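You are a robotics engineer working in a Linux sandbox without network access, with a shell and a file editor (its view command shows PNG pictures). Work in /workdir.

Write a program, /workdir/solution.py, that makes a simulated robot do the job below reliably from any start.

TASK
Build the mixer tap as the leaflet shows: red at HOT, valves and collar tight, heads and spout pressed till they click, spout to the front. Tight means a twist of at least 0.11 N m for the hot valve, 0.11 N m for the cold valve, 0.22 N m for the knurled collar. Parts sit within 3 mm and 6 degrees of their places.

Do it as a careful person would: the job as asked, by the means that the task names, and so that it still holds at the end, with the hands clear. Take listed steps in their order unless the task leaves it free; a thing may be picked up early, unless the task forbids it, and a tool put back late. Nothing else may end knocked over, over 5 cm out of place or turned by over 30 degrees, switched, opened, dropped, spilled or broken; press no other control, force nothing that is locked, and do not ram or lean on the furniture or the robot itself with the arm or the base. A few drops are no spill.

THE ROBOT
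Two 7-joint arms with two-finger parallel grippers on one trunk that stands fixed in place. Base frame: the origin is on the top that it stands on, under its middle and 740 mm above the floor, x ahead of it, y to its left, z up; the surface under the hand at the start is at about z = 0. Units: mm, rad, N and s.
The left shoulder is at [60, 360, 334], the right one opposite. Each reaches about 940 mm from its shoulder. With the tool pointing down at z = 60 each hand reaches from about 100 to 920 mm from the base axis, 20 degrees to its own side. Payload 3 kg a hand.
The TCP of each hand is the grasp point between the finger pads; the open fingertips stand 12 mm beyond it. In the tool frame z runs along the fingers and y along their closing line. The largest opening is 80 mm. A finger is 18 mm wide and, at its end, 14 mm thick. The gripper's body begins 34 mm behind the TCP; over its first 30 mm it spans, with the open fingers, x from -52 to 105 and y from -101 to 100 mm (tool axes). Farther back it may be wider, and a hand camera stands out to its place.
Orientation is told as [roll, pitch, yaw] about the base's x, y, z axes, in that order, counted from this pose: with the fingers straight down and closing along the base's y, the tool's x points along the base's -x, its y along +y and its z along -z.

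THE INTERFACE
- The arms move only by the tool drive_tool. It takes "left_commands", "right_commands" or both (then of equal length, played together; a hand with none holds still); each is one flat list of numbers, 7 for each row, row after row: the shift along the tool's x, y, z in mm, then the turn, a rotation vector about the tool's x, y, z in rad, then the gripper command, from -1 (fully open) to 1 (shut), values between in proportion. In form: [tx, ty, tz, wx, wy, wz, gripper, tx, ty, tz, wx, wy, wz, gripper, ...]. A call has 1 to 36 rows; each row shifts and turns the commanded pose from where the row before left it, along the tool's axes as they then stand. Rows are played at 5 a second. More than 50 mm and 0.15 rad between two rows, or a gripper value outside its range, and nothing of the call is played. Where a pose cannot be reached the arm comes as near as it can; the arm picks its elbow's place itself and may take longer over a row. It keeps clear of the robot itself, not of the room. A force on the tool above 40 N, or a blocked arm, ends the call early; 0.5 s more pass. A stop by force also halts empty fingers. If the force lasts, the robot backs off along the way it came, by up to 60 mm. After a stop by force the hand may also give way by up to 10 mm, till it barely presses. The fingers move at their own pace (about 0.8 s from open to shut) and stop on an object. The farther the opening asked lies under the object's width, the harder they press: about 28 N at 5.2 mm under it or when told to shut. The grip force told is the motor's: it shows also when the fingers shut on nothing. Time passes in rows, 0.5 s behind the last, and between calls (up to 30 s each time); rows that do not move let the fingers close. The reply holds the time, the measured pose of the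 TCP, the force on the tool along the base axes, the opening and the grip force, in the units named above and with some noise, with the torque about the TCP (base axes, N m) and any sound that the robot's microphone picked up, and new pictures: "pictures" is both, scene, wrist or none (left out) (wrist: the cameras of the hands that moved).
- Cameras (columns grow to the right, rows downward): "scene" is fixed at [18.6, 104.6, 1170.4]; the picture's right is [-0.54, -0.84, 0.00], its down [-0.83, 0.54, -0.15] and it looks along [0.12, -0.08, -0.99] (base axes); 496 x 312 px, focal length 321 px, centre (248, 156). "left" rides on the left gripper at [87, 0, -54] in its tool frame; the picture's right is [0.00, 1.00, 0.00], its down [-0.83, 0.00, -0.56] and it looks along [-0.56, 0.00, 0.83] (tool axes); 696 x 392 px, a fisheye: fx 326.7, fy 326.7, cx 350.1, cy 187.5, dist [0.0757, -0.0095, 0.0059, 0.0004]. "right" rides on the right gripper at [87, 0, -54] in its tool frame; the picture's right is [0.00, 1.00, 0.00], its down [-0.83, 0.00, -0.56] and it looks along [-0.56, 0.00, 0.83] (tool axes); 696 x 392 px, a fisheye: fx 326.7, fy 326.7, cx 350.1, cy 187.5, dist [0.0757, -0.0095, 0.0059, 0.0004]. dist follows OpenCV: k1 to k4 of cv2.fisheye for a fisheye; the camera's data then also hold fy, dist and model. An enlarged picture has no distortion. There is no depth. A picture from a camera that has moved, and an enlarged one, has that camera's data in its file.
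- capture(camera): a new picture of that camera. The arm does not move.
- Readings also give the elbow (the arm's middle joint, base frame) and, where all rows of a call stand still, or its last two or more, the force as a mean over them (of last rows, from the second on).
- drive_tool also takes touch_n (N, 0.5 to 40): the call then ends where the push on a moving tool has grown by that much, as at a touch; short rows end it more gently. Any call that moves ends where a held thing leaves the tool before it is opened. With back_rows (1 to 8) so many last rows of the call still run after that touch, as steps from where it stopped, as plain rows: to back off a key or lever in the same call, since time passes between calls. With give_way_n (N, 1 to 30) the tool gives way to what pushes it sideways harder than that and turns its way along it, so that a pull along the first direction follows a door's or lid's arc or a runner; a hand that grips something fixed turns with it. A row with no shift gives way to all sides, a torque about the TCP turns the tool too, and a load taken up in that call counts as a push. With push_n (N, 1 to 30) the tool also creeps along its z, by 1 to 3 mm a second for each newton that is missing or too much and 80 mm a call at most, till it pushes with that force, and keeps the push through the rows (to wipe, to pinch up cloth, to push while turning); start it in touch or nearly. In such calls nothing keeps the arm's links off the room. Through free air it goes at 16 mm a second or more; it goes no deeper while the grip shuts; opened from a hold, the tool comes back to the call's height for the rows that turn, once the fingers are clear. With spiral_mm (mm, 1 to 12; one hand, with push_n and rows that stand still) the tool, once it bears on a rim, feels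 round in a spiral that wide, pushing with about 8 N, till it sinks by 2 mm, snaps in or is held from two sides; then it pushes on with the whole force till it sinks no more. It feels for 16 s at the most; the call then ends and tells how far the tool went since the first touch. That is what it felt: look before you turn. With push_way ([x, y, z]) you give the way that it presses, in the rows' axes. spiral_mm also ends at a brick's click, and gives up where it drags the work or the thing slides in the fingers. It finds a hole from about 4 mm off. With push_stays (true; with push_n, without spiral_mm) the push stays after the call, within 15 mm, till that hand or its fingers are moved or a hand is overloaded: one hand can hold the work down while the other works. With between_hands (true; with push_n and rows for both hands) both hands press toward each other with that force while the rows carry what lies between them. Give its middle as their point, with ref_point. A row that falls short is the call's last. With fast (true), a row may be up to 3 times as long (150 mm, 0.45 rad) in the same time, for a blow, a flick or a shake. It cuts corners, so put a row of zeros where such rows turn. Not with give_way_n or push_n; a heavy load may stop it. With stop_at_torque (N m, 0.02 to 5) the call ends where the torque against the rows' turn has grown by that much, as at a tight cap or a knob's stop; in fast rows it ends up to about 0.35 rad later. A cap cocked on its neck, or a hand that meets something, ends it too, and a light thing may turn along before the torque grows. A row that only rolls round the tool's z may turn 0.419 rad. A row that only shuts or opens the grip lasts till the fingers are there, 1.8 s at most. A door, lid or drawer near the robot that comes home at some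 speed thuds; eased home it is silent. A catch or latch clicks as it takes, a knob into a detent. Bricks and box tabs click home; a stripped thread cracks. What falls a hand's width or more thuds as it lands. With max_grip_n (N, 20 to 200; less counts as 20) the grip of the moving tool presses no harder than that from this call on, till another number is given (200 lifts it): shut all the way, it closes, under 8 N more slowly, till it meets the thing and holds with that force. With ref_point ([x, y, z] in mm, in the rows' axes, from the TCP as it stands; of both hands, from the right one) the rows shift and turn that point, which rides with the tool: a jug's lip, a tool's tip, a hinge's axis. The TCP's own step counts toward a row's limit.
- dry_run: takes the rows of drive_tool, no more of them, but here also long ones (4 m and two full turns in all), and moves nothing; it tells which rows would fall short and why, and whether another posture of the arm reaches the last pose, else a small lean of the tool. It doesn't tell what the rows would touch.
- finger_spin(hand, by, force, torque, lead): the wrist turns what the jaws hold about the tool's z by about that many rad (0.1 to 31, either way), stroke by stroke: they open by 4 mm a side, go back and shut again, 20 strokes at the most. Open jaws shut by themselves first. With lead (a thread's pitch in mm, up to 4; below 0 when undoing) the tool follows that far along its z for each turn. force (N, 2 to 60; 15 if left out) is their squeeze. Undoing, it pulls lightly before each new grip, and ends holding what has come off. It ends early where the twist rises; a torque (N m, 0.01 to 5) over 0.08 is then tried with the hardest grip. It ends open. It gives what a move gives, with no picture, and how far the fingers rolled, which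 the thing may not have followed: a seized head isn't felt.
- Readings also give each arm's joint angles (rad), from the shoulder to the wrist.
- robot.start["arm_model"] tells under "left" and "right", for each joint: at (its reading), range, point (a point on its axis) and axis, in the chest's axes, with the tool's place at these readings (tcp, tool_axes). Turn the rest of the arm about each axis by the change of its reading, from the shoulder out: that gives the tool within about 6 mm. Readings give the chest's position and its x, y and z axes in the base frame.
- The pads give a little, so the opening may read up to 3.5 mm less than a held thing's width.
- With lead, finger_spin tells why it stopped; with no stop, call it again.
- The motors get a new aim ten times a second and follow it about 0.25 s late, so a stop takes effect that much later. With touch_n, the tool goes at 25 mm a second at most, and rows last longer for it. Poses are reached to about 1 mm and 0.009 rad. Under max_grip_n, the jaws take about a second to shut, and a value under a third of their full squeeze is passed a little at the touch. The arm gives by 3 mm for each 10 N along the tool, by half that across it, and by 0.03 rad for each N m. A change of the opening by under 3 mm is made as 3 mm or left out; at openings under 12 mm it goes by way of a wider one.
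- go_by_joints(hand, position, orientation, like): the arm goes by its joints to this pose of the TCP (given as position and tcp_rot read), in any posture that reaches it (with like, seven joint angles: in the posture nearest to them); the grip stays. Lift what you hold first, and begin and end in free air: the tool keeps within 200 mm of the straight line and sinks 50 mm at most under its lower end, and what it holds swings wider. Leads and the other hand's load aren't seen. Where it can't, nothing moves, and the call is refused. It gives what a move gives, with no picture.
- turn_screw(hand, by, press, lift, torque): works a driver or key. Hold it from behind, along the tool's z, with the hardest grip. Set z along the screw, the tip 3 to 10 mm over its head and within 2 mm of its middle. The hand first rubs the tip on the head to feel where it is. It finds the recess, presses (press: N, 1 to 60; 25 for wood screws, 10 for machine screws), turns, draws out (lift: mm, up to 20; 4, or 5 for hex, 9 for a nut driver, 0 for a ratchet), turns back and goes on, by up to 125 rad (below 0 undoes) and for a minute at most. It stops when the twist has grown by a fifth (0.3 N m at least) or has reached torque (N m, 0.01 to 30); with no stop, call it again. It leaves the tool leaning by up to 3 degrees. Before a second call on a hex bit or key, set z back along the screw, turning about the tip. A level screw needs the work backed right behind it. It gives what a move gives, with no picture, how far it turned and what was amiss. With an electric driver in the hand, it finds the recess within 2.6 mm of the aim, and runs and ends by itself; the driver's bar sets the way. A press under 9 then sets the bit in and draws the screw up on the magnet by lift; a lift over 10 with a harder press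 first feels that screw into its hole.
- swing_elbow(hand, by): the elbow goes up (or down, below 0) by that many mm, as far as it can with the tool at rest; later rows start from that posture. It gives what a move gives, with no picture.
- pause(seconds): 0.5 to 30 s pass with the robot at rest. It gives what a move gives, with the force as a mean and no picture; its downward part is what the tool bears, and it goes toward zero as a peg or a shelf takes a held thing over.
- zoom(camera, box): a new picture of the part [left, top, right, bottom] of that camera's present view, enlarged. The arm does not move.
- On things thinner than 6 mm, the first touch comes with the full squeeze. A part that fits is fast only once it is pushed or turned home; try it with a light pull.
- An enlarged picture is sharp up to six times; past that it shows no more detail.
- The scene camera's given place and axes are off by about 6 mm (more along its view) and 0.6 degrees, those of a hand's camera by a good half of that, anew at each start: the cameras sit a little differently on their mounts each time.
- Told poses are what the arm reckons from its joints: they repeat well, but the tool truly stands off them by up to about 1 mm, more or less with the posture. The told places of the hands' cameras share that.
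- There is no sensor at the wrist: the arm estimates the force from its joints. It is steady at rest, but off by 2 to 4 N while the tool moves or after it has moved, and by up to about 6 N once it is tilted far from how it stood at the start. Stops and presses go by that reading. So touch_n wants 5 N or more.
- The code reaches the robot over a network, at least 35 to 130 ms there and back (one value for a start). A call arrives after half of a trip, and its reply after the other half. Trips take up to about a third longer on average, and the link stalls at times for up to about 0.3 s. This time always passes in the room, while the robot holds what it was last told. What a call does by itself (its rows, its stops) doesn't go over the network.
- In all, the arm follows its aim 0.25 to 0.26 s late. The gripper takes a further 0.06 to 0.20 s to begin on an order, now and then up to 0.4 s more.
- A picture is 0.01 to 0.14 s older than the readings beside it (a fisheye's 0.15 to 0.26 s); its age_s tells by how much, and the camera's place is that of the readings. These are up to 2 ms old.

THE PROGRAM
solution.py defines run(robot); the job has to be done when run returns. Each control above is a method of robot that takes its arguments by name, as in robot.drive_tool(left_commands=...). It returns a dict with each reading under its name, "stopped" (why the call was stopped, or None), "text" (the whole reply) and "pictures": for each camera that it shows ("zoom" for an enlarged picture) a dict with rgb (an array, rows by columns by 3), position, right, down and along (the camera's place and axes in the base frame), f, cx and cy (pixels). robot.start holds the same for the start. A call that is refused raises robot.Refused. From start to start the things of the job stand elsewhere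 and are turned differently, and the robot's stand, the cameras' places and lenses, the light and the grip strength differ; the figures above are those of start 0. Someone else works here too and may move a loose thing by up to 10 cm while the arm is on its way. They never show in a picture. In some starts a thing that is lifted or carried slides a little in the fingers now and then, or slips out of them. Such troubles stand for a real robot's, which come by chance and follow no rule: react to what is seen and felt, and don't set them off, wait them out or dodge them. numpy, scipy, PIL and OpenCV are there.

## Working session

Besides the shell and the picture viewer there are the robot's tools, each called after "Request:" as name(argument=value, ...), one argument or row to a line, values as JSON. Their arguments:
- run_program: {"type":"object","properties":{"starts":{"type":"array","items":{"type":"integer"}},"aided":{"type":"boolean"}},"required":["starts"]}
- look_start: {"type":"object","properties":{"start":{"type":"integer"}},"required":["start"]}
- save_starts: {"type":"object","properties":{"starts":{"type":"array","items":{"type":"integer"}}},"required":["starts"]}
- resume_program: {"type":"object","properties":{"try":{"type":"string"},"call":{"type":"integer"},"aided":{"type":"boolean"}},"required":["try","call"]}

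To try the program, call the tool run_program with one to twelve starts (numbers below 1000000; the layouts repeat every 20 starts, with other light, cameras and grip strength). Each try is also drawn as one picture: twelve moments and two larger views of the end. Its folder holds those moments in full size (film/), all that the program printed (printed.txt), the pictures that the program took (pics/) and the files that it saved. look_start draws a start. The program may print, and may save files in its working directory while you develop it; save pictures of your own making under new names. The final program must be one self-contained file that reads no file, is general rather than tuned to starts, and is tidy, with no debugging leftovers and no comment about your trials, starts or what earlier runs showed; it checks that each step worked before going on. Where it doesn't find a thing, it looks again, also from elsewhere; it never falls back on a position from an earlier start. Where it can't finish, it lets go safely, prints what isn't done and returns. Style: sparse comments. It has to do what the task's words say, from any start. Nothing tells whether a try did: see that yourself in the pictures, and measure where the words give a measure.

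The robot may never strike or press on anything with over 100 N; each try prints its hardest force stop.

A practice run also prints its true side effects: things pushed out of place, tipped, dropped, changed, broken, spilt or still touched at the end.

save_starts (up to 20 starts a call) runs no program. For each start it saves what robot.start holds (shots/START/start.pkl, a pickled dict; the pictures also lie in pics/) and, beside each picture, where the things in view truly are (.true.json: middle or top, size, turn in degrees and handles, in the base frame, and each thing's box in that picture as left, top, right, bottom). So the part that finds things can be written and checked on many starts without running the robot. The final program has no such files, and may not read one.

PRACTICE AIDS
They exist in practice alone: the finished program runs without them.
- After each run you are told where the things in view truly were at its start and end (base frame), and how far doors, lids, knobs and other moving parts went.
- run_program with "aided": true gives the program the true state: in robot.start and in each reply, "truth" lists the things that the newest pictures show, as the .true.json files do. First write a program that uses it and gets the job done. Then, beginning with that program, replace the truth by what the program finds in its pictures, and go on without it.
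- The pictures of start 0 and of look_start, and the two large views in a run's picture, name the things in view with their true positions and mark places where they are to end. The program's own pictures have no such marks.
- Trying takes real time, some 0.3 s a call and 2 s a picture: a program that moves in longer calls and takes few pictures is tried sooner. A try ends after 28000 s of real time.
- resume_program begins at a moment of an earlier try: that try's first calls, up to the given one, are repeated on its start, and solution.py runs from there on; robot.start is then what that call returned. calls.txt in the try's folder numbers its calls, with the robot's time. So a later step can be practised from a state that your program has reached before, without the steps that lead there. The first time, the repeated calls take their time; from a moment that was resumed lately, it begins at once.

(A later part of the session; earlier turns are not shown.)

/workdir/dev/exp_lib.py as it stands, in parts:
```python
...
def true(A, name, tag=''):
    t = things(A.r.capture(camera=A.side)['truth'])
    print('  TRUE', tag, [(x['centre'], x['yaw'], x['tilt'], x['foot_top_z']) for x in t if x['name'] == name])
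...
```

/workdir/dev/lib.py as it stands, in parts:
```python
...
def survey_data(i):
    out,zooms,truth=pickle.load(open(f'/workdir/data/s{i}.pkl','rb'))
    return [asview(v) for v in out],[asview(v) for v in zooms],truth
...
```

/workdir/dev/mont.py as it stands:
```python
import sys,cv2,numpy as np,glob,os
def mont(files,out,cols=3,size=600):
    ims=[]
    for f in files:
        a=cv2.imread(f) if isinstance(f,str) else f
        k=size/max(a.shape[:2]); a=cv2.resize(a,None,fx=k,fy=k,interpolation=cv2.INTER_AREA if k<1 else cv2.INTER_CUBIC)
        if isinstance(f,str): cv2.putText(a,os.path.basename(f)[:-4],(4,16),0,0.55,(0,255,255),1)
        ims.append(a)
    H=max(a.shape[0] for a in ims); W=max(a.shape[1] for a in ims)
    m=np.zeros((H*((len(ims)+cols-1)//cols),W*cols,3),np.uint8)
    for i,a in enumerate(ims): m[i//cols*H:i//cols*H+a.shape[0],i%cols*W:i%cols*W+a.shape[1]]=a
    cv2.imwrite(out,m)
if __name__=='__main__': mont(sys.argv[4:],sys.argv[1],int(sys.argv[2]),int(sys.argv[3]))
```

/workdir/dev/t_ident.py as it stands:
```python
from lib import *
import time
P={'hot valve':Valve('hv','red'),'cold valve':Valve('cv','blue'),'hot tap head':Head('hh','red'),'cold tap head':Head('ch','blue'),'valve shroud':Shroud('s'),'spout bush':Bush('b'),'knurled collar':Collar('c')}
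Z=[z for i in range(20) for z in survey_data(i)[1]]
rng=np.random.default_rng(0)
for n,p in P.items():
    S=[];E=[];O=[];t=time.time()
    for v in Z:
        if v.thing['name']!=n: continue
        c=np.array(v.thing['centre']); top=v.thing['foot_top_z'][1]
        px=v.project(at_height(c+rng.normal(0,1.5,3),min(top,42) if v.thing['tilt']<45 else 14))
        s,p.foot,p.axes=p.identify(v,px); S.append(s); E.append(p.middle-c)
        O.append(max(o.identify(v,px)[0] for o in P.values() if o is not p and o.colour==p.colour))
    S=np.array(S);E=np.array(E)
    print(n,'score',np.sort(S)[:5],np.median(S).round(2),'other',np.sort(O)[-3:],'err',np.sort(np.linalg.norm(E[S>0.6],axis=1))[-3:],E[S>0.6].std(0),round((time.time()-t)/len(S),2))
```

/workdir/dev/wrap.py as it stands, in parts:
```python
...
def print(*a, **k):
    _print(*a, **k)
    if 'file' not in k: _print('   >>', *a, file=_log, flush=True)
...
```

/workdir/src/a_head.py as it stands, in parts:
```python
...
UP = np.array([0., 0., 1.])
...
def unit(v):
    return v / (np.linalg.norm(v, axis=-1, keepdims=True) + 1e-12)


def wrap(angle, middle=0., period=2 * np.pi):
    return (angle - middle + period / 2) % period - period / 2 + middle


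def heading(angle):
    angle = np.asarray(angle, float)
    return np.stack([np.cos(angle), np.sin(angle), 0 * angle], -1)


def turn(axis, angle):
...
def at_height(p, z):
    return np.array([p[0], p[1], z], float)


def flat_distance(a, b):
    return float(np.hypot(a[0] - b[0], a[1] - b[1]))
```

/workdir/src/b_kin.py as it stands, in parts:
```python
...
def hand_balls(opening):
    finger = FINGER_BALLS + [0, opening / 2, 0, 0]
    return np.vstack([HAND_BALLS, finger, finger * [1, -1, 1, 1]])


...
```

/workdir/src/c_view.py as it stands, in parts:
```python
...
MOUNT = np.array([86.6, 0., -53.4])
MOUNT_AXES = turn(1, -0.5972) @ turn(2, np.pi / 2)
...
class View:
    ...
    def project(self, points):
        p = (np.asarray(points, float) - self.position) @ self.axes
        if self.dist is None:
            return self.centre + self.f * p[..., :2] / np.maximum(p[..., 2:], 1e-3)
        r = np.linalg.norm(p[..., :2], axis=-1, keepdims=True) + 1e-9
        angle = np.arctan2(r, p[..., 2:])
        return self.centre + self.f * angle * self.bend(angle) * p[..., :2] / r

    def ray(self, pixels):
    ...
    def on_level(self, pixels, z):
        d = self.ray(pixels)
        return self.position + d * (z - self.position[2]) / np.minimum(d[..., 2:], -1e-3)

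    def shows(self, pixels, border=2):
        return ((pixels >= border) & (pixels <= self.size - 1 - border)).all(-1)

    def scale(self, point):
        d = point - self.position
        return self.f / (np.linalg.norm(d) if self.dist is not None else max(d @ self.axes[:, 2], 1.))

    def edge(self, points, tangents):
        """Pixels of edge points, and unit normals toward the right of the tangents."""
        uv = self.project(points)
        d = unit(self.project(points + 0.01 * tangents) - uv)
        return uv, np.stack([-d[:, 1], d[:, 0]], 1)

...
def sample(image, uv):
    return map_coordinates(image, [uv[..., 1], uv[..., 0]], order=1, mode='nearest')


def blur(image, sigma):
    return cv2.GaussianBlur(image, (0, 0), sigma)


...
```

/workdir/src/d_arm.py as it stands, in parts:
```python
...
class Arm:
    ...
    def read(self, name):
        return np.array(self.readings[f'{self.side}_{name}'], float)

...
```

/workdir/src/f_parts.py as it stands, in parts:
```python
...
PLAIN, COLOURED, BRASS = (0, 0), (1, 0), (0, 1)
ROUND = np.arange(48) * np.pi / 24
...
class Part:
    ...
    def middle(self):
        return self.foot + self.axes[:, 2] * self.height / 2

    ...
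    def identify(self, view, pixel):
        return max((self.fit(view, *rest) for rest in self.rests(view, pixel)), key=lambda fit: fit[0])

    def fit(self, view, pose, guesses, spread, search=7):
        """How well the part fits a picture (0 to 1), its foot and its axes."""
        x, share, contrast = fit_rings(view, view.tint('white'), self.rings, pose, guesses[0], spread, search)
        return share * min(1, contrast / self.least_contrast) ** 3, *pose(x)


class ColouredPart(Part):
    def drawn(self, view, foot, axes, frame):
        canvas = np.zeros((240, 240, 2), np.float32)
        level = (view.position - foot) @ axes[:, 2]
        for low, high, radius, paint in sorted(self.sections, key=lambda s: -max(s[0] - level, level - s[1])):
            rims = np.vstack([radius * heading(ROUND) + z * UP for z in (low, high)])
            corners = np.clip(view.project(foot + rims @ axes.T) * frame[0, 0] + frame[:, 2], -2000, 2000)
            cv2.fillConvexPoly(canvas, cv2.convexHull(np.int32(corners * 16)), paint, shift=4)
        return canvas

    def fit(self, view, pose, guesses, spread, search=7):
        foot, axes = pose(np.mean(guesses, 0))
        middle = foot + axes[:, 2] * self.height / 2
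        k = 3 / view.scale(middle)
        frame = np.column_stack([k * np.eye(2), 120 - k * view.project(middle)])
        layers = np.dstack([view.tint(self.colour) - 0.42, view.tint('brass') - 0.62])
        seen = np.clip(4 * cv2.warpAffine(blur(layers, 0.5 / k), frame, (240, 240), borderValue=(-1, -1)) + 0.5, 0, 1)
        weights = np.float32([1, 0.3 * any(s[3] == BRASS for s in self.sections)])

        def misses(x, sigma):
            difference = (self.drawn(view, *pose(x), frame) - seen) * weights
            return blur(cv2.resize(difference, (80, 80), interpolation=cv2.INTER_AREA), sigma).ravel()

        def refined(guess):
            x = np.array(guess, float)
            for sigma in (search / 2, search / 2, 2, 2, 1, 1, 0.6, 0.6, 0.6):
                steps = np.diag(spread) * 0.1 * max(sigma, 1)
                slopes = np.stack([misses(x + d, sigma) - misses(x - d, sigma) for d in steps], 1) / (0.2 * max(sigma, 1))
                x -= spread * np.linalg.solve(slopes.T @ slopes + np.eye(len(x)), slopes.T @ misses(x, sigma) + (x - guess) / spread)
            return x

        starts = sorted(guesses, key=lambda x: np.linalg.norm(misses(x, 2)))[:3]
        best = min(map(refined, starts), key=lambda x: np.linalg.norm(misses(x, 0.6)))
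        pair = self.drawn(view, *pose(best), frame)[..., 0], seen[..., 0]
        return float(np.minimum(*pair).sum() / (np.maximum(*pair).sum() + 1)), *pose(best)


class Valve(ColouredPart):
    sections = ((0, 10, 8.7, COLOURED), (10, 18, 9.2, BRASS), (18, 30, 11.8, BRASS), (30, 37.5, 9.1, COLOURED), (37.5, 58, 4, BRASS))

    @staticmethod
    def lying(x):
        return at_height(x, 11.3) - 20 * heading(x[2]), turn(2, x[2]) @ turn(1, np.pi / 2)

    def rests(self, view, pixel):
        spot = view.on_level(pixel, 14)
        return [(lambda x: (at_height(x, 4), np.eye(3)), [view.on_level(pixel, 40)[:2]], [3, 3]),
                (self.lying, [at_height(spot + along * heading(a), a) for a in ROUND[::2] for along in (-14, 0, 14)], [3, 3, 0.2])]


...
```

View /workdir/tmp/a.png

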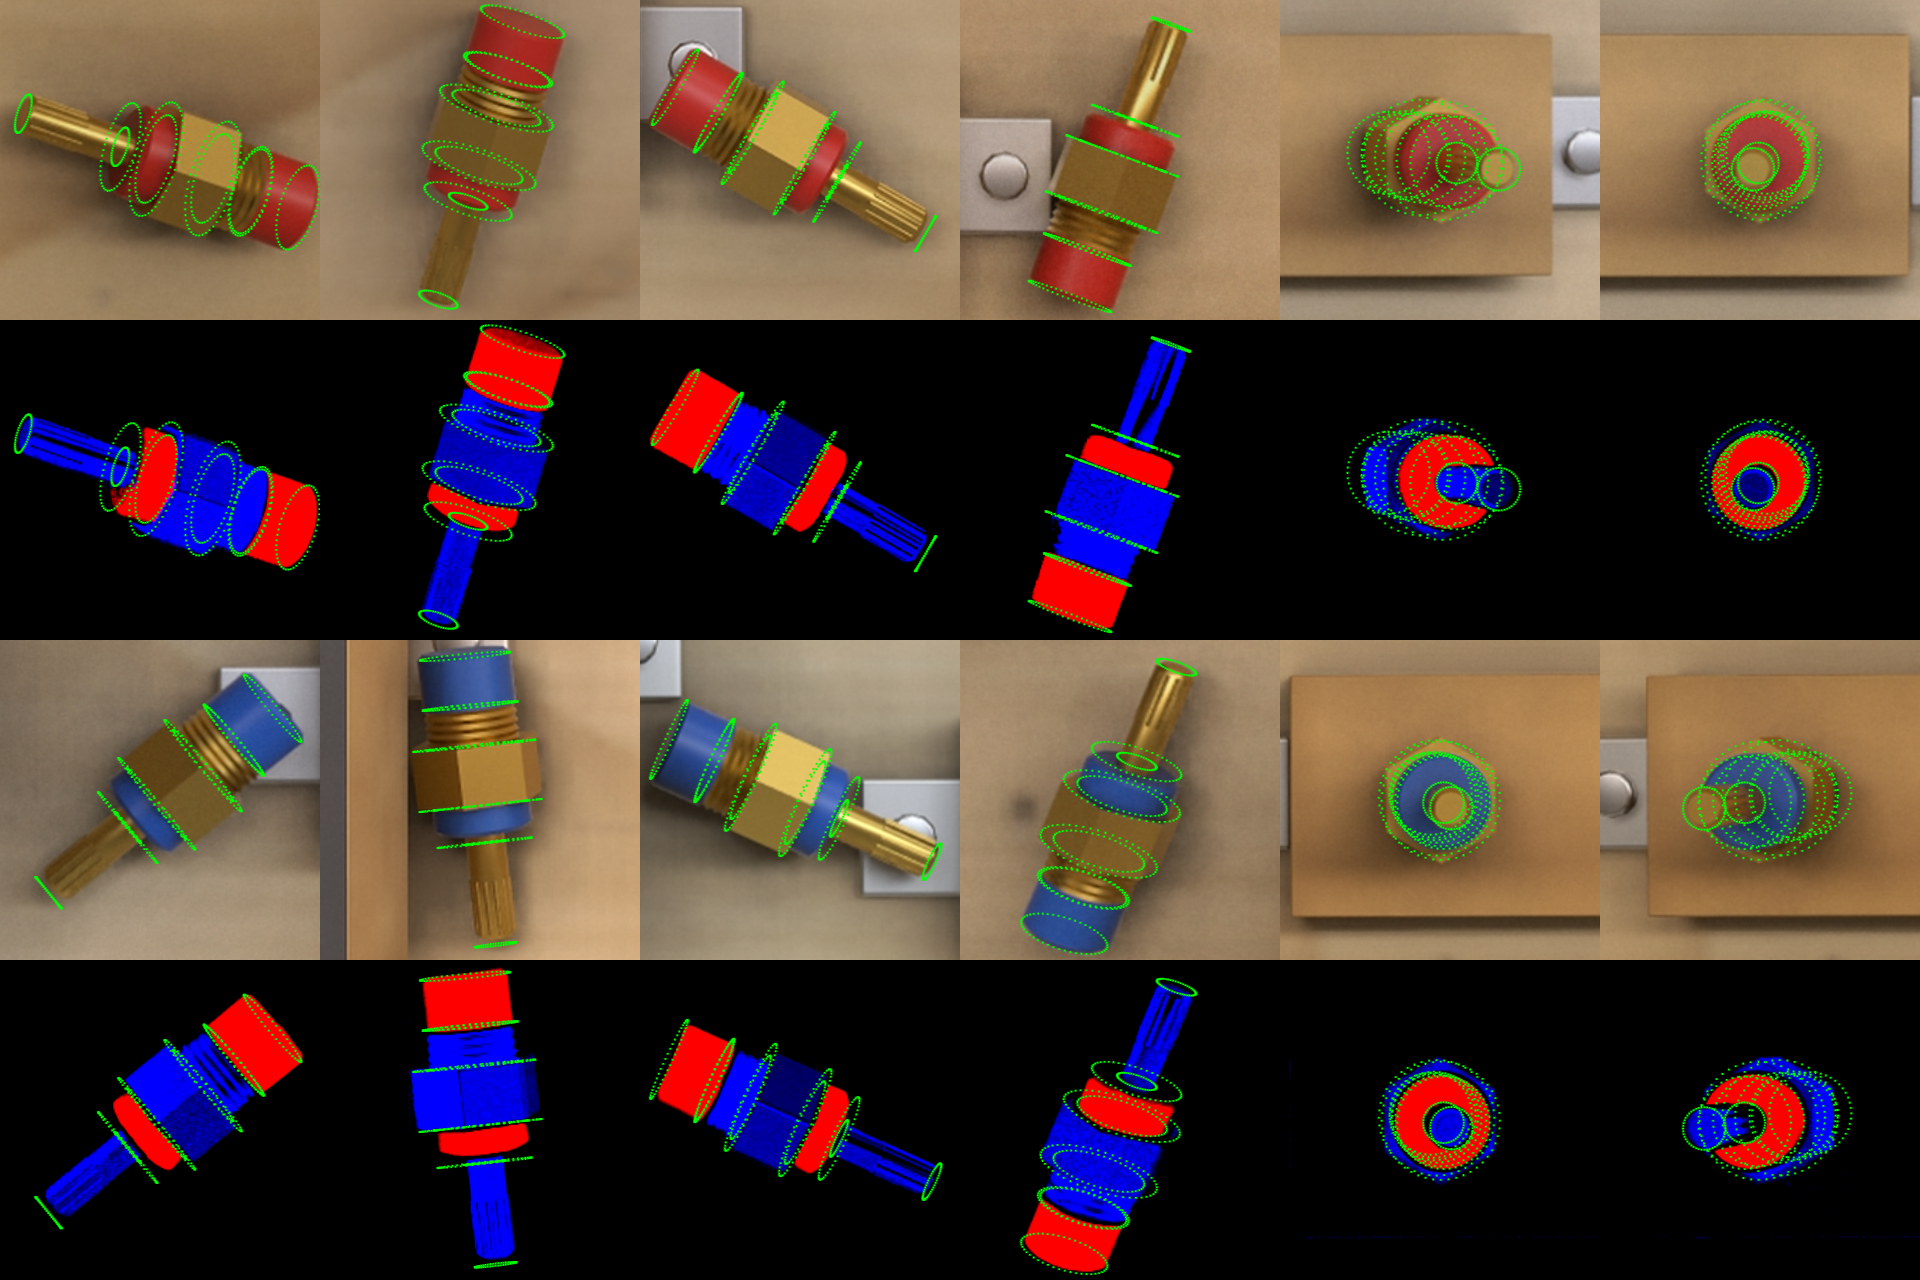

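```bash
cd /workdir && sed -i 's/sections = ((0, 10, 8.7, COLOURED), (10, 18, 9.2, BRASS), (18, 30, 11.8, BRASS), (30, 37.5, 9.1, COLOURED), (37.5, 58, 4, BRASS))/sections = ((0.1, 9.9, 8.35, COLOURED), (10.1, 18, 8.6, BRASS), (18, 29.9, 11.5, BRASS), (30.1, 35.7, 8.3, COLOURED), (36, 57.8, 3.6, BRASS))/' src/f_parts.py
cat > src/g_survey.py <<'E'


# ---------------------------------------------------------------- the bench from above

CELL = 2.
GRID = np.stack(np.meshgrid(np.arange(-70, 700, CELL), np.arange(-900, 900, CELL), [0.], indexing='ij'), -1)[:, :, 0]
DECK_TOP, PLATE_TOP, RACK_TOP, BLOCK_TOP = 58., 81., 18., 35.


def from_above(view, image, z):
    """An image as a map of the level z, NaN where the picture ends."""
    uv = view.project(GRID + z * UP).astype(np.float32)
    return cv2.remap(image, uv[..., 0], uv[..., 1], cv2.INTER_LINEAR, borderValue=np.nan)


def greyness(view):
    """About 0 on the bench's wood, 1 on grey things and -1 on orange ones."""
    tint = view.tint('blue')
    return np.clip((tint - np.percentile(tint, 25)) / 0.35, -1, 1)


def agreed(views, layer, z, rank=0):
    """The map of what the views agree on: the lowest value, or the next lowest, at each spot."""
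    maps = np.sort([from_above(view, layer(view), z) for view in views], 0)
    return np.nan_to_num(maps[rank])


def best_place(layers, angles, allowed=True):
    """Where and how turned a pattern of boxes (weight, u, v, half u, half v) fits its maps best."""
    reach = max(np.hypot(abs(b[1]) + b[3], abs(b[2]) + b[4]) for _, boxes in layers for b in boxes) // CELL + 1
    offsets = CELL * np.stack(np.mgrid[-reach:reach + 1, -reach:reach + 1], -1)
    best = -np.inf, None, None
    for angle in angles:
        local = offsets @ turn(2, angle)[:2, :2]
        score = 0
        for image, boxes in layers:
            cover = [np.clip((box[3:] - abs(local - box[1:3])) / CELL + 0.5, 0, 1).prod(-1) for box in boxes]
            score = score + cv2.filter2D(image, -1, np.float32(sum(box[0] * c / c.sum() for box, c in zip(boxes, cover))))
        score = np.where(allowed, score, -np.inf)
        cell = np.unravel_index(score.argmax(), score.shape)
        if score[cell] > best[0]:
            best = float(score[cell]), GRID[cell], angle
    return best


def find_tap(views):
    """The deck's middle and its turn; its own y axis runs from COLD to HOT."""
    def label(colour):
        return agreed(views, lambda v: blur(np.clip(3 * v.tint(colour) - 0.8, 0, 1), 1.), DECK_TOP, 1)

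    rim = [(0.25, u, v, du, dv) for s in (1, -1) for u, v, du, dv in ((58 * s, 0, 7, 160), (0, 150 * s, 10, 65))]
    around = [(-0.25, u, v, du, dv) for s in (1, -1) for u, v, du, dv in ((72 * s, 0, 7, 160), (0, 170 * s, 10, 65))]
    layers = [(label('red'), [(1, -49, 90, 10, 25)]), (label('blue'), [(1, -49, -90, 10, 25)]),
              (agreed(views, greyness, DECK_TOP, 1), rim + around)]
    _, _, angle = best_place(layers, ROUND)
    return best_place(layers, angle + np.radians(np.arange(-4, 4.1)))


def find_leaflet(views, tap):
    """The middle and the turn of the leaflet's lower edge."""
    boxes = [(1, 12, 0, 12, 205), (-0.8, -12, 0, 12, 205), (-0.1, 12, 235, 12, 20), (-0.1, 12, -235, 12, 20)]
    return best_place([(agreed(views, greyness, 0), boxes)], np.radians(np.arange(-40, 41, 1.5)), GRID[..., 0] > tap[0] + 90)


def find_holder(views, half, top, allowed):
    """An orange wooden holder with a steel bracket at either end."""
    u, v = half
    wood = [(1, 0, 0, u, v)] + [(-0.25, *box) for s in (1, -1) for box in ((s * (u + 8), 0, 6, v), (0, s * (v + 8), u, 6))]
    brackets = [(weight, x, s * (v + 10), dx, 8) for s in (1, -1) for weight, x, dx in ((0.3, 0, 10), (-0.15, 20, 7), (-0.15, -20, 7))]
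    layers = [(agreed(views, lambda view: np.maximum(-greyness(view), 0), top, 1), wood),
              (np.maximum(-agreed(views, lambda view: -greyness(view), 3, 1), 0), brackets)]
    return best_place(layers, ROUND[:24], allowed)


def peaks(image, least, count):
    cells = np.argwhere((image > least) & (image >= cv2.dilate(image, np.ones((17, 17)))))
    return [tuple(cell) for cell in sorted(cells, key=lambda cell: -image[tuple(cell)])[:count]]


def likely_spots(view, allowed):
    """Spots worth a closer look, as (colour, point): patches of red or blue, and light rings around a dark middle."""
    spots = []
    for colour in ('red', 'blue'):
        patch = blur(np.nan_to_num(from_above(view, np.clip(3 * view.tint(colour) - 0.9, 0, 1), 25)), 5)
        spots += [(colour, GRID[cell] + 25 * UP) for cell in peaks(patch * allowed, 0.05, 5)]
    light = from_above(view, view.tint('white'), 30)
    score = 0
    for radius, sigma in ((10.5, 1.2), (14, 2.)):
        ring = np.sort([cv2.warpAffine(light, np.column_stack([np.eye(2), radius / CELL * heading(a)[:2]]), light.shape[::-1])
                        for a in ROUND[::4]], 0)[3]
        score = np.maximum(score, np.nan_to_num(ring - blur(light, sigma)))
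    return spots + [(None, GRID[cell] + 30 * UP) for cell in peaks(score * allowed, 0.25, 10)]
E
cd dev; cat > t_surv.py <<'E'
from lib import *
import time
for i in map(int,sys.argv[1:]):
    V,Z,T=survey_data(i); t=time.time()
    sp=[x for x in T if 'swan' in x['name']][0]['centre']; tap0=np.array([sp[0]-42,sp[1]+250,0])
    s,tap,a=find_tap(V)
    lf=[x for x in T if 'leaflet' in x['name']]
    lf=lf[0] if lf else [x for x in json.load(open(f'../shots/{i}/pics/000_scene.true.json'))['things'] if x['name']=='leaflet'][0]
    la=np.radians(lf['yaw']+90); le=at_height(lf['centre'],0)-96.5*heading(la)
    s2,l,a2=find_leaflet(V,tap)
    al=GRID[...,0]<480
    s3,r,a3=find_holder(V,(25,57.5),18,al)
    s4,b,a4=find_holder(V,(30,30),35,al&(np.linalg.norm(GRID-r,axis=-1)>90))
    print(i,'tap %.2f'%s,(tap-tap0)[:2],round(np.degrees(a)),'leaf %.2f'%s2,((l-le)@turn(2,la))[:2].round(),round(np.degrees(a2-la),1),'rack %.2f'%s3,(r-tap0)[:2],round(np.degrees(a3)),'block %.2f'%s4,(b-tap0)[:2],round(np.degrees(a4)),round(time.time()-t,1))
E
python3 t_surv.py $(seq 0 9) > ../tmp/o1 & python3 t_surv.py $(seq 10 19) > ../tmp/o2; wait; cat ../tmp/o1 ../tmp/o2; python3 t_ident.py | head -2
```

```text
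0 tap 1.03 [-1.  2.] 0 leaf 0.55 [2. 7.] -1.0 rack 0.98 [ 39. 294.] 0 block 0.73 [ 105. -246.] 0 7.5
1 tap 1.22 [-1.  0.] 0 leaf 0.57 [0. 2.] 0.5 rack 0.89 [ 39. 292.] 0 block 0.82 [ 103. -250.] 0 7.1
2 tap 1.15 [-1.  0.] 0 leaf 0.54 [ 3. -2.] -0.5 rack 0.90 [ 39. 292.] 0 block 0.86 [ 103. -250.] 0 6.8
3 tap 1.37 [-1.  0.] 0 leaf 0.54 [2. 7.] 0.0 rack 1.06 [ 39. 292.] 0 block 0.80 [ 103. -250.] 0 6.8
4 tap 1.35 [-1.  0.] 0 leaf 0.57 [2. 3.] 0.0 rack 0.81 [ 39. 288.] 0 block 0.77 [ 103. -250.] 0 6.8
5 tap 1.03 [-1. -2.] 0 leaf 0.58 [0. 2.] 0.0 rack 0.98 [ 39. 290.] 0 block 0.79 [ 103. -250.] 0 7.0
6 tap 0.96 [-1.  0.] 0 leaf 0.57 [ 0. -5.] 0.0 rack 1.01 [ 39. 290.] 0 block 0.78 [ 103. -250.] 0 6.8
7 tap 1.35 [-1.  0.] 0 leaf 0.59 [2. 5.] -0.5 rack 0.98 [ 41. 290.] 0 block 0.76 [ 103. -250.] 0 7.0
8 tap 1.15 [-1.  0.] 0 leaf 0.60 [0. 3.] 0.5 rack 1.13 [ 39. 290.] 0 block 0.74 [ 103. -246.] 0 6.9
9 tap 1.09 [-1.  0.] 0 leaf 0.55 [1. 7.] 0.0 rack 0.91 [ 39. 290.] 0 block 0.81 [ 105. -252.] 0 6.7
10 tap 1.41 [-1.  0.] 0 leaf 0.58 [1. 1.] 0.0 rack 1.09 [ 39. 290.] 0 block 0.80 [ 103. -250.] 0 7.4
11 tap 0.90 [-1.  2.] 0 leaf 0.62 [ 251. -240.] 12.5 rack 0.86 [ 39. 290.] 0 block 0.84 [ 103. -248.] 0 7.1
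12 tap 1.14 [-1.  0.] 0 leaf 0.59 [0. 1.] 0.5 rack 1.02 [ 39. 290.] 0 block 0.79 [ 103. -250.] 0 7.0
13 tap 1.27 [1. 0.] 0 leaf 0.59 [1. 5.] 0.5 rack 0.98 [ 41. 292.] 0 block 0.80 [ 105. -250.] 0 7.1
14 tap 1.03 [-1.  0.] 0 leaf 0.60 [0. 5.] 0.0 rack 1.04 [ 39. 290.] 0 block 0.82 [ 103. -252.] 0 6.9
15 tap 1.43 [-1.  0.] 0 leaf 0.58 [2. 2.] 0.5 rack 1.06 [ 39. 290.] 0 block 0.78 [ 103. -250.] 0 6.9
16 tap 1.21 [-1.  0.] 0 leaf 0.56 [163. 397.] -1.5 rack 0.99 [ 39. 290.] 0 block 0.76 [ 103. -250.] 0 6.8
17 tap 0.84 [-1.  0.] 0 leaf 0.62 [276. 200.] -12.0 rack 1.01 [ 39. 288.] 0 block 0.81 [ 103. -250.] 0 6.9
18 tap 1.42 [-1.  0.] 0 leaf 0.63 [ 1. -4.] -0.5 rack 0.95 [ 39. 290.] 0 block 0.74 [ 103. -248.] 0 6.9
19 tap 1.04 [-1.  0.] 0 leaf 0.64 [-1. -3.] -0.5 rack 0.87 [ 39. 292.] 0 block 0.81 [ 103. -248.] 0 6.7
hot valve score [0.67 0.72 0.72 0.72 0.72] 0.77 other [0.22 0.22 0.24] err [2.52 2.98 4.17] [0.76 1.14 0.2 ] 0.24
cold valve score [0.44 0.49 0.5  0.52 0.58] 0.76 other [0.21 0.21 0.23] err [2.69 2.74 2.84] [0.71 1.08 0.21] 0.24
```

```bash
cd /workdir/dev; python3 - <<'E'
from lib import *
P={'hot valve':Valve('hv','red'),'cold valve':Valve('cv','blue')}
Z=[z for i in range(6) for z in survey_data(i)[1]]
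ims=[]
for n,p in P.items():
    L=[v for v in Z if v.thing['name']==n]
    for v in [v for v in L if v.thing['tilt']>45][:2]+[v for v in L if v.thing['tilt']<45][:2]:
        c=np.array(v.thing['centre'])
        s,foot,axes=p.identify(v,v.project(at_height(c,40 if v.thing['tilt']<45 else 14)))
        middle=foot+29*axes[:,2]; k=3/v.scale(middle); frame=np.column_stack([k*np.eye(2),120-k*v.project(middle)])
        seen=np.clip(4*cv2.warpAffine(blur(v.tint(p.colour)-0.42,0.5/k),frame,(240,240))+0.5,0,1)
        d=p.drawn(v,foot,axes,frame)[...,0]
        ims.append(np.uint8(255*np.dstack([d,d,seen]))); print(round(s,2),end=' ')
mont(ims,'../tmp/a.png',4,400)
E
```

```text
0.81 0.9 0.71 0.76 0.82 0.82 0.77 0.72 
```

View /workdir/tmp/a.png

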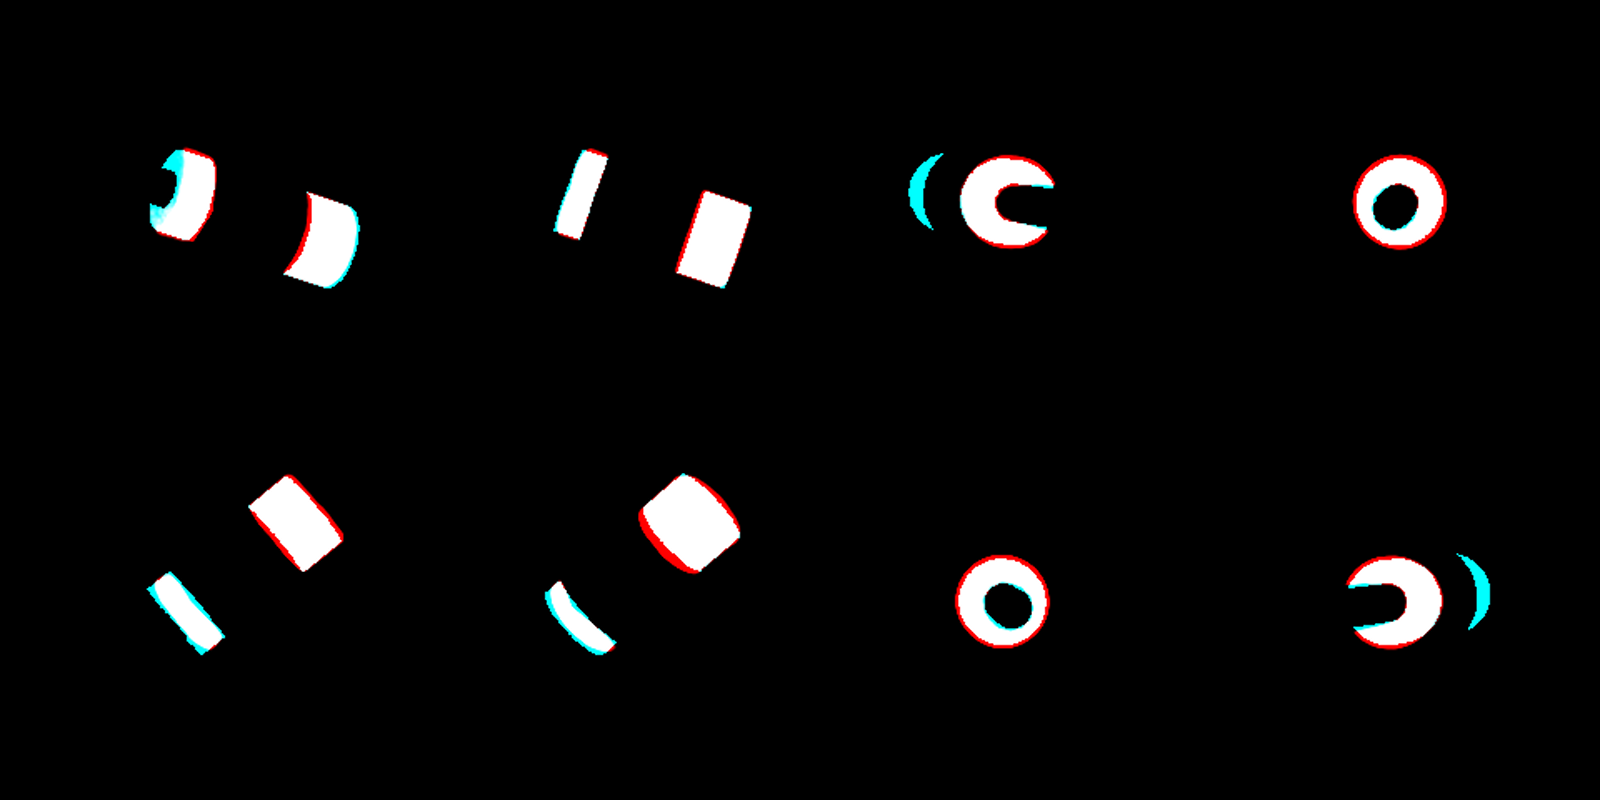

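```bash
cd /workdir && python3 - <<'E'
p='src/f_parts.py'; s=open(p).read()
a=s.index('    sections = ((0.1, 9.9'); b=s.index('\n',a)
s=s[:a]+'''    sections = ((0, 10, 8.7, COLOURED), (10, 18, 8.6, BRASS), (18, 30, 11.5, BRASS), (30, 35.5, 8.8, COLOURED),
                (35.5, 58, 4, BRASS))'''+s[b:]
s=s.replace("def drawn(self, view, foot, axes, frame):","def drawn(self, view, foot, axes, frame, hidden):")
s=s.replace("sorted(self.sections, key","sorted(self.sections[hidden:], key")
s=s.replace("spread, search=7):","spread, hidden=0, search=7):")
s=s.replace("frame) - seen)","frame, hidden) - seen)").replace("*pose(best), frame)","*pose(best), frame, hidden)")
s=s.replace("[view.on_level(pixel, 40)[:2]], [3, 3]),","[view.on_level(pixel, 40)[:2]], [3, 3], 2),")
s+='''

class Spout(Part):
    """Its own x axis points to the outlet."""
    sections = ((0, 36, 10, PLAIN), (36, 42, 14, PLAIN), (42, 155, 10, PLAIN))

    @staticmethod
    def bend(angles):
        return np.stack([60 - 60 * np.cos(angles), 0 * angles, 155 + 60 * np.sin(angles)], -1)

    def line(self):
        return np.vstack([np.outer(np.arange(50, 155, 5), UP), self.bend(np.linspace(0, np.pi, 38)), [[120, 0, 150], [120, 0, 145]]])

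    def outline(self, view, foot, axes):
        centres = foot + self.line() @ axes.T
        along = unit(np.gradient(centres, axis=0))
        across = 10 * unit(np.cross(centres - view.position, along))
        return view.edge(np.vstack([centres + across, centres - across]), np.vstack([along, -along]))
'''
open(p,'w').write(s)
p='src/g_survey.py'; s=open(p).read()
s=s.replace('np.percentile(tint, 25)','np.nanpercentile(tint, 25)')
s=s.replace('def from_above(','''def without_hand(view):
    rays = view.ray(np.stack(np.meshgrid(*map(np.arange, view.size)), -1)) @ view.axes @ MOUNT_AXES.T
    for *centre, radius in hand_balls(80):
        view.rgb[rays @ unit(centre - MOUNT) > np.cos((radius + 4) / np.linalg.norm(centre - MOUNT))] = np.nan
    return view


def from_above(''')
s=s.replace('def peaks(','''def find_outlet(views, stem):
    """The way that the spout's grey bend points from its stem."""
    angles = np.radians(np.arange(360))
    bends = stem + Spout.bend(np.linspace(1, 2.2, 12)) @ turn(2, -angles)
    seen = np.array([np.where(v.shows(v.project(bends)), sample(blur(greyness(v), 2), v.project(bends)), np.nan) for v in views])
    score = np.nan_to_num(seen).mean((0, 2))
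    weights = np.maximum(score - 0.5 * score.max() - 0.5 * np.median(score), 0) * (abs(wrap(angles - angles[score.argmax()])) < 0.3)
    return float(np.angle(weights @ np.exp(1j * angles)))


def peaks(''')
open(p,'w').write(s)
E
cd dev; cat > t_surv.py <<'E'
from lib import *
import time
for i in map(int,sys.argv[1:]):
    V,Z,T=survey_data(i); t=time.time(); V=[without_hand(v) for v in V]
    sp=[x for x in T if 'swan' in x['name']][0]['centre']; tap0=np.array([sp[0]-42,sp[1]+250,0])
    s,tap,a=find_tap(V)
    lf=[x for x in json.load(open(f'../shots/{i}/pics/000_scene.true.json'))['things'] if x['name']=='leaflet'][0]
    la=np.radians(lf['yaw']+90); le=at_height(lf['centre'],0)-96.5*heading(la)
    s2,l,a2=find_leaflet(V,tap)
    al=GRID[...,0]<480
    s3,r,a3=find_holder(V,(25,57.5),18,al)
    s4,b,a4=find_holder(V,(30,30),35,al&(np.linalg.norm(GRID-r,axis=-1)>90))
    o=find_outlet(V,b+3*UP)
    parts=[x for x in T if x['name'] not in('leaflet','swan neck spout','thread tape reel')]
    hits=[0]*len(parts); n=0
    for v in V:
        al=(abs(GRID[...,1]-v.position[1])<260)&(GRID[...,0]<560)
        sp=likely_spots(v,al); n+=len(sp)
        for k,x in enumerate(parts):
            col='red' if 'hot' in x['name'] else 'blue' if 'cold' in x['name'] else None
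            hits[k]+=any(c==col and flat_distance(p,x['centre'])<(27 if x['tilt']>45 else 12) for c,p in sp)
    print(i,'tap %.2f'%s,(tap-tap0)[:2],round(np.degrees(a)),'leaf %.2f'%s2,((l-le)@turn(2,la))[:2].round(),round(np.degrees(a2-la),1),'%.2f'%s3,(r-tap0)[:2],'%.2f'%s4,(b-tap0)[:2],'out',round(np.degrees(o)),n,hits)
E
python3 t_surv.py $(seq 0 9) > ../tmp/o1 & python3 t_surv.py $(seq 10 19) > ../tmp/o2; wait; cat ../tmp/o1 ../tmp/o2; python3 t_ident.py 2>&1| head -2
```

```text
0 tap 1.02 [-1.  2.] 0 leaf 0.56 [2. 7.] -1.0 0.98 [ 39. 294.] 0.72 [ 105. -246.] out -178 75 [3, 2, 2, 2, 3, 3, 2, 2]
1 tap 1.22 [-1.  0.] 0 leaf 0.58 [0. 2.] 0.5 0.89 [ 39. 292.] 0.82 [ 103. -250.] out -180 79 [2, 1, 2, 1, 2, 2, 2, 2]
2 tap 1.14 [-1.  0.] 0 leaf 0.56 [ 2. -3.] -0.5 0.90 [ 39. 292.] 0.86 [ 103. -250.] out -179 78 [3, 2, 2, 1, 3, 2, 3, 2]
3 tap 1.37 [-1.  0.] 0 leaf 0.54 [2. 7.] 0.0 1.06 [ 39. 292.] 0.80 [ 103. -250.] out -180 78 [2, 2, 2, 2, 2, 2, 3, 2]
4 tap 1.35 [-1.  0.] 0 leaf 0.58 [2. 3.] 0.0 0.80 [ 39. 288.] 0.76 [ 103. -250.] out 179 77 [3, 2, 2, 2, 2, 3, 3, 2]
5 tap 1.02 [-1. -2.] 0 leaf 0.59 [0. 2.] 0.0 0.97 [ 39. 290.] 0.79 [ 103. -250.] out 179 75 [2, 2, 2, 1, 2, 2, 2, 3]
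6 tap 0.95 [-1.  0.] 0 leaf 0.58 [-0.  1.] 0.0 1.00 [ 39. 290.] 0.77 [ 103. -250.] out 179 74 [3, 3, 2, 2, 2, 3, 3, 2]
7 tap 1.35 [-1.  0.] 0 leaf 0.59 [2. 5.] -0.5 0.97 [ 41. 290.] 0.76 [ 103. -250.] out 180 72 [2, 2, 3, 2, 2, 3, 3, 2]
8 tap 1.15 [-1.  0.] 0 leaf 0.62 [ 1. -3.] 0.5 1.13 [ 39. 290.] 0.74 [ 103. -246.] out -177 72 [2, 3, 3, 3, 2, 2, 2, 3]
9 tap 1.09 [-1.  0.] 0 leaf 0.57 [1. 7.] 0.0 0.90 [ 39. 290.] 0.81 [ 105. -252.] out 180 76 [2, 2, 2, 1, 1, 2, 3, 3]
10 tap 1.41 [-1.  0.] 0 leaf 0.60 [1. 1.] 0.0 1.08 [ 39. 290.] 0.80 [ 103. -250.] out 178 73 [3, 2, 2, 2, 2, 3, 2, 2]
11 tap 0.90 [-1.  2.] 0 leaf 0.62 [1. 3.] 0.5 0.85 [ 39. 290.] 0.84 [ 103. -248.] out -179 79 [2, 3, 2, 3, 2, 2, 3, 3]
12 tap 1.14 [-1.  0.] 0 leaf 0.60 [0. 1.] 0.5 1.01 [ 39. 290.] 0.79 [ 103. -250.] out 178 76 [2, 3, 2, 2, 2, 3, 2, 2]
13 tap 1.27 [1. 0.] 0 leaf 0.60 [1. 5.] 0.5 0.98 [ 41. 292.] 0.80 [ 105. -250.] out -179 74 [2, 2, 3, 2, 3, 2, 2, 3]
14 tap 1.03 [-1.  0.] 0 leaf 0.60 [0. 5.] 0.0 1.03 [ 39. 290.] 0.82 [ 103. -252.] out 179 81 [2, 2, 2, 2, 2, 3, 3, 3]
15 tap 1.43 [-1.  0.] 0 leaf 0.59 [ 2. -0.] 0.5 1.05 [ 39. 290.] 0.78 [ 103. -250.] out 178 74 [1, 2, 2, 2, 2, 2, 2, 2]
16 tap 1.21 [-1.  0.] 0 leaf 0.57 [1. 4.] 0.0 0.98 [ 39. 290.] 0.76 [ 103. -250.] out 179 74 [3, 2, 2, 2, 2, 3, 2, 3]
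17 tap 0.83 [-1.  0.] 0 leaf 0.62 [275. 239.] -12.0 1.00 [ 39. 288.] 0.80 [ 103. -250.] out -180 81 [2, 3, 2, 3, 3, 3, 2, 2]
18 tap 1.42 [-1.  0.] 0 leaf 0.65 [ 1. -4.] -0.5 0.95 [ 39. 290.] 0.74 [ 103. -248.] out -178 74 [2, 3, 3, 3, 1, 3, 2, 2]
19 tap 1.04 [-1.  0.] 0 leaf 0.64 [-1. -3.] -0.5 0.86 [ 39. 292.] 0.81 [ 103. -248.] out -179 79 [2, 2, 2, 3, 2, 2, 2, 2]
hot valve score [0.75 0.82 0.83 0.84 0.85] 0.88 other [0.22 0.22 0.24] err [2.54 2.82 3.96] [0.8  1.12 0.15] 0.24
cold valve score [0.42 0.48 0.51 0.56 0.76] 0.9 other [0.21 0.21 0.23] err [2.32 2.68 2.87] [0.71 1.02 0.21] 0.24
```

```bash
cd /workdir; grep -h -i -E "spin" runs/00[5678]_start17/printed.txt | cut -c1-330 | head -24; cat dev/exp_lib.py | head -44
```

```text
spin {'by': 3.14, 'force': 20, 'torque': 0.13, 'lead': 1.8} 86.4 [224.9, 140.5, 121.1] [0.003, 0.003, 1.562] F [0.3, -0.6, -0.5] T [0.14, 0.09, -0.12] w 33.0 0.0 q7 0.026 ['fingers rolled: 3.142', 'strokes: 3']
spin {'by': 3.14, 'force': 20, 'torque': 0.13, 'lead': 1.8} 104.7 [225.0, 140.1, 120.3] [0.01, 0.007, 1.562] F [-1.0, -0.1, 0.8] T [0.09, -0.19, -0.05] w 33.0 0.0 q7 -0.009 ['fingers rolled: 3.142', 'strokes: 3']
spin {'by': 3.14, 'force': 20, 'torque': 0.13, 'lead': 1.8} 121.8 [224.8, 139.5, 119.4] [0.01, 0.007, 1.557] F [-0.8, -0.6, 0.7] T [0.18, -0.09, -0.02] w 33.0 0.0 q7 -0.026 ['fingers rolled: 3.142', 'strokes: 3']
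spin {'by': 3.14, 'force': 20, 'torque': 0.13, 'lead': 1.8} 139.3 [224.9, 140.0, 117.9] [0.014, 0.007, 1.555] F [0.2, 0.9, 0.1] T [-0.01, -0.03, -0.02] w 33.2 0.0 q7 -0.04 ['fingers rolled: 3.142', 'strokes: 3']
spin {'by': 3.14, 'force': 20, 'torque': 0.13, 'lead': 1.8} 157.1 [224.9, 140.2, 116.9] [0.015, 0.01, 1.552] F [-0.9, 0.4, 0.7] T [0.18, -0.09, -0.11] w 33.2 0.0 q7 -0.049 ['fingers rolled: 3.142', 'strokes: 3']
spin {'by': 3.14, 'force': 20, 'torque': 0.13, 'lead': 1.8} 181.8 [225.0, 139.9, 116.0] [0.019, 0.005, 1.76] F [-0.8, -0.8, 0.9] T [0.24, 0.02, -0.01] w 34.2 0.0 q7 -0.246 ['fingers rolled: 2.496', 'strokes: 4', 'stopped: the twist at the wrist rose to the torque asked for']
spin {'by': 3.14, 'force': 20, 'torque': 0.13, 'lead': 1.8} 194.3 [224.9, 140.1, 115.8] [0.016, 0.004, 1.723] F [1.4, -1.1, 1.5] T [0.15, 0.29, -0.13] w 33.2 0.1 q7 -0.211 ['fingers rolled: 0.035', 'strokes: 2', 'stopped: the twist at the wrist rose to the torque asked for']
spin {'by': 3.14, 'force': 20, 'torque': 0.13, 'lead': 1.8} 206.1 [224.9, 140.2, 115.6] [0.016, 0.003, 1.695] F [-0.7, -0.9, 0.9] T [0.12, -0.02, -0.05] w 33.2 0.2 q7 -0.185 ['fingers rolled: 0.035', 'strokes: 2', 'stopped: the twist at the wrist rose to the torque asked for']
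spin {'by': 3.14, 'force': 20, 'torque': 0.4, 'lead': 2} 194.4 [224.8, 140.2, 115.6] [0.01, 0.002, 1.508] F [0.8, -1.2, 1.5] T [0.39, 0.2, -0.07] w 33.5 0.0 q7 -0.012 ['fingers rolled: 0.209', 'strokes: 2', 'stopped: the twist at the wrist rose to the torque asked for']

np.set_printoptions(precision=2, suppress=True, linewidth=170)
def calib(A):
    pics = [A.r.zoom(camera=A.side, box=b)['pictures']['zoom'] for b in ([116, 260, 248, 392], [452, 260, 584, 392])]
    A.mp, A.mR, s = fit_mount(pics, A.last[A.side + '_grip_width'])
def look(A, P, half):
    A.last = A.r.pause(seconds=0.5); A.sync()
    v = View(A.r.start['pictures'][A.side], A.p + A.R @ A.mp, A.R @ A.mR)
    u = v.project(P); h = max(58, half * v.scale(np.array(P)))
    u = np.clip(u, h, v.size - h)
    z = A.r.zoom(camera=A.side, box=[int(u[0] - h), int(u[1] - h), int(u[0] + h), int(u[1] + h)])
    A.truth = z.get('truth')
    return View(z['pictures']['zoom'], v.position, v.axes)
def things(t): return t if isinstance(t, list) else t['things']
def true(A, name, tag=''):
    t = things(A.r.capture(camera=A.side)['truth'])
    print('  TRUE', tag, [(x['centre'], x['yaw'], x['tilt'], x['foot_top_z']) for x in t if x['name'] == name])
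def brief(A, tag):
    l = A.last; k = A.side + '_'
    extra = [s[:150] for s in l['text'].split('\n') if not s.startswith(('left_', 'right_', 'chest', 'time_s', 'left joints', 'right joints'))]
    print(tag, l['time_s'], l[k + 'position'], l[k + 'tcp_rot'], 'F', l[k + 'contact_force'], 'T', l[k + 'torque'], 'w', l[k + 'grip_width'], l[k + 'finger_force'], 'q7', l[k + 'joint angles'][6], extra)
def spin(A, **kw):
    A.last = A.r.finger_spin(hand=A.side, **kw); A.sync(); A.g = 1 - A.last[A.side + '_grip_width'] / 40; brief(A, f'spin {kw}')
def park(A):
    s = 1 if A.side == 'left' else -1
    A.go(at_height(A.p, 350)); A.go([450, s * 300, 420], rpy(0, 0, 0)); A.go([330, s * 650, 450], rpy(0, 0, s * 0.8))
def pick(A, P, yaw, z, w=80, high=220, **kw):
    A.g = 1 - w / 40
    A.go(at_height(A.p, max(high, A.p[2]))); A.go(at_height(P, high), rpy(0, 0, yaw)); A.go(at_height(P, z + 40)); A.go(at_height(P, z), rpy(0, 0, yaw), step=15)
    A.grip(0, **kw); brief(A, 'gripped'); A.go(at_height(P, high)); look(A, A.p + [0, 0, -10], 35)
def seats(A, c, yaw):
    out = []
    for dy, z, r in ((90, 95, 10.0), (0, 104, 14.8), (-90, 95, 10.0)):
        P = np.array([c[0], c[1] + dy, z]); obs = []
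        for dyaw, h in ((0, 90), (-0.9, 60), (0.9, 60), (0, 40)):
            A.go(P + [0, 0, h], rpy(0, 0, yaw + dyaw)); v = look(A, P, 35)
            P, rr, s = fit_circle(v, v.brightness(), P, r, 18 if not obs else 3, True); obs.append((v.position, unit(P - v.position))); print('   seat', P, round(rr, 2), round(s, 2))
        M = [np.eye(3) - np.outer(d, d) for _, d in obs]; X = np.linalg.solve(sum(M), sum(m @ o for m, (o, _) in zip(M, obs))); print('seat', X); out.append(X)
    return out
def dry(A, *poses):
    p, R = A.p, A.R; rows = []
    for p1, R1 in poses:
        rows += [*(R.T @ (np.array(p1) - p)), *Rot.from_matrix(R.T @ R1).as_rotvec(), A.g]; p, R = np.array(p1), R1
    return A.r.dry_run(**{A.side + '_commands': [float(v) for v in rows]})
```

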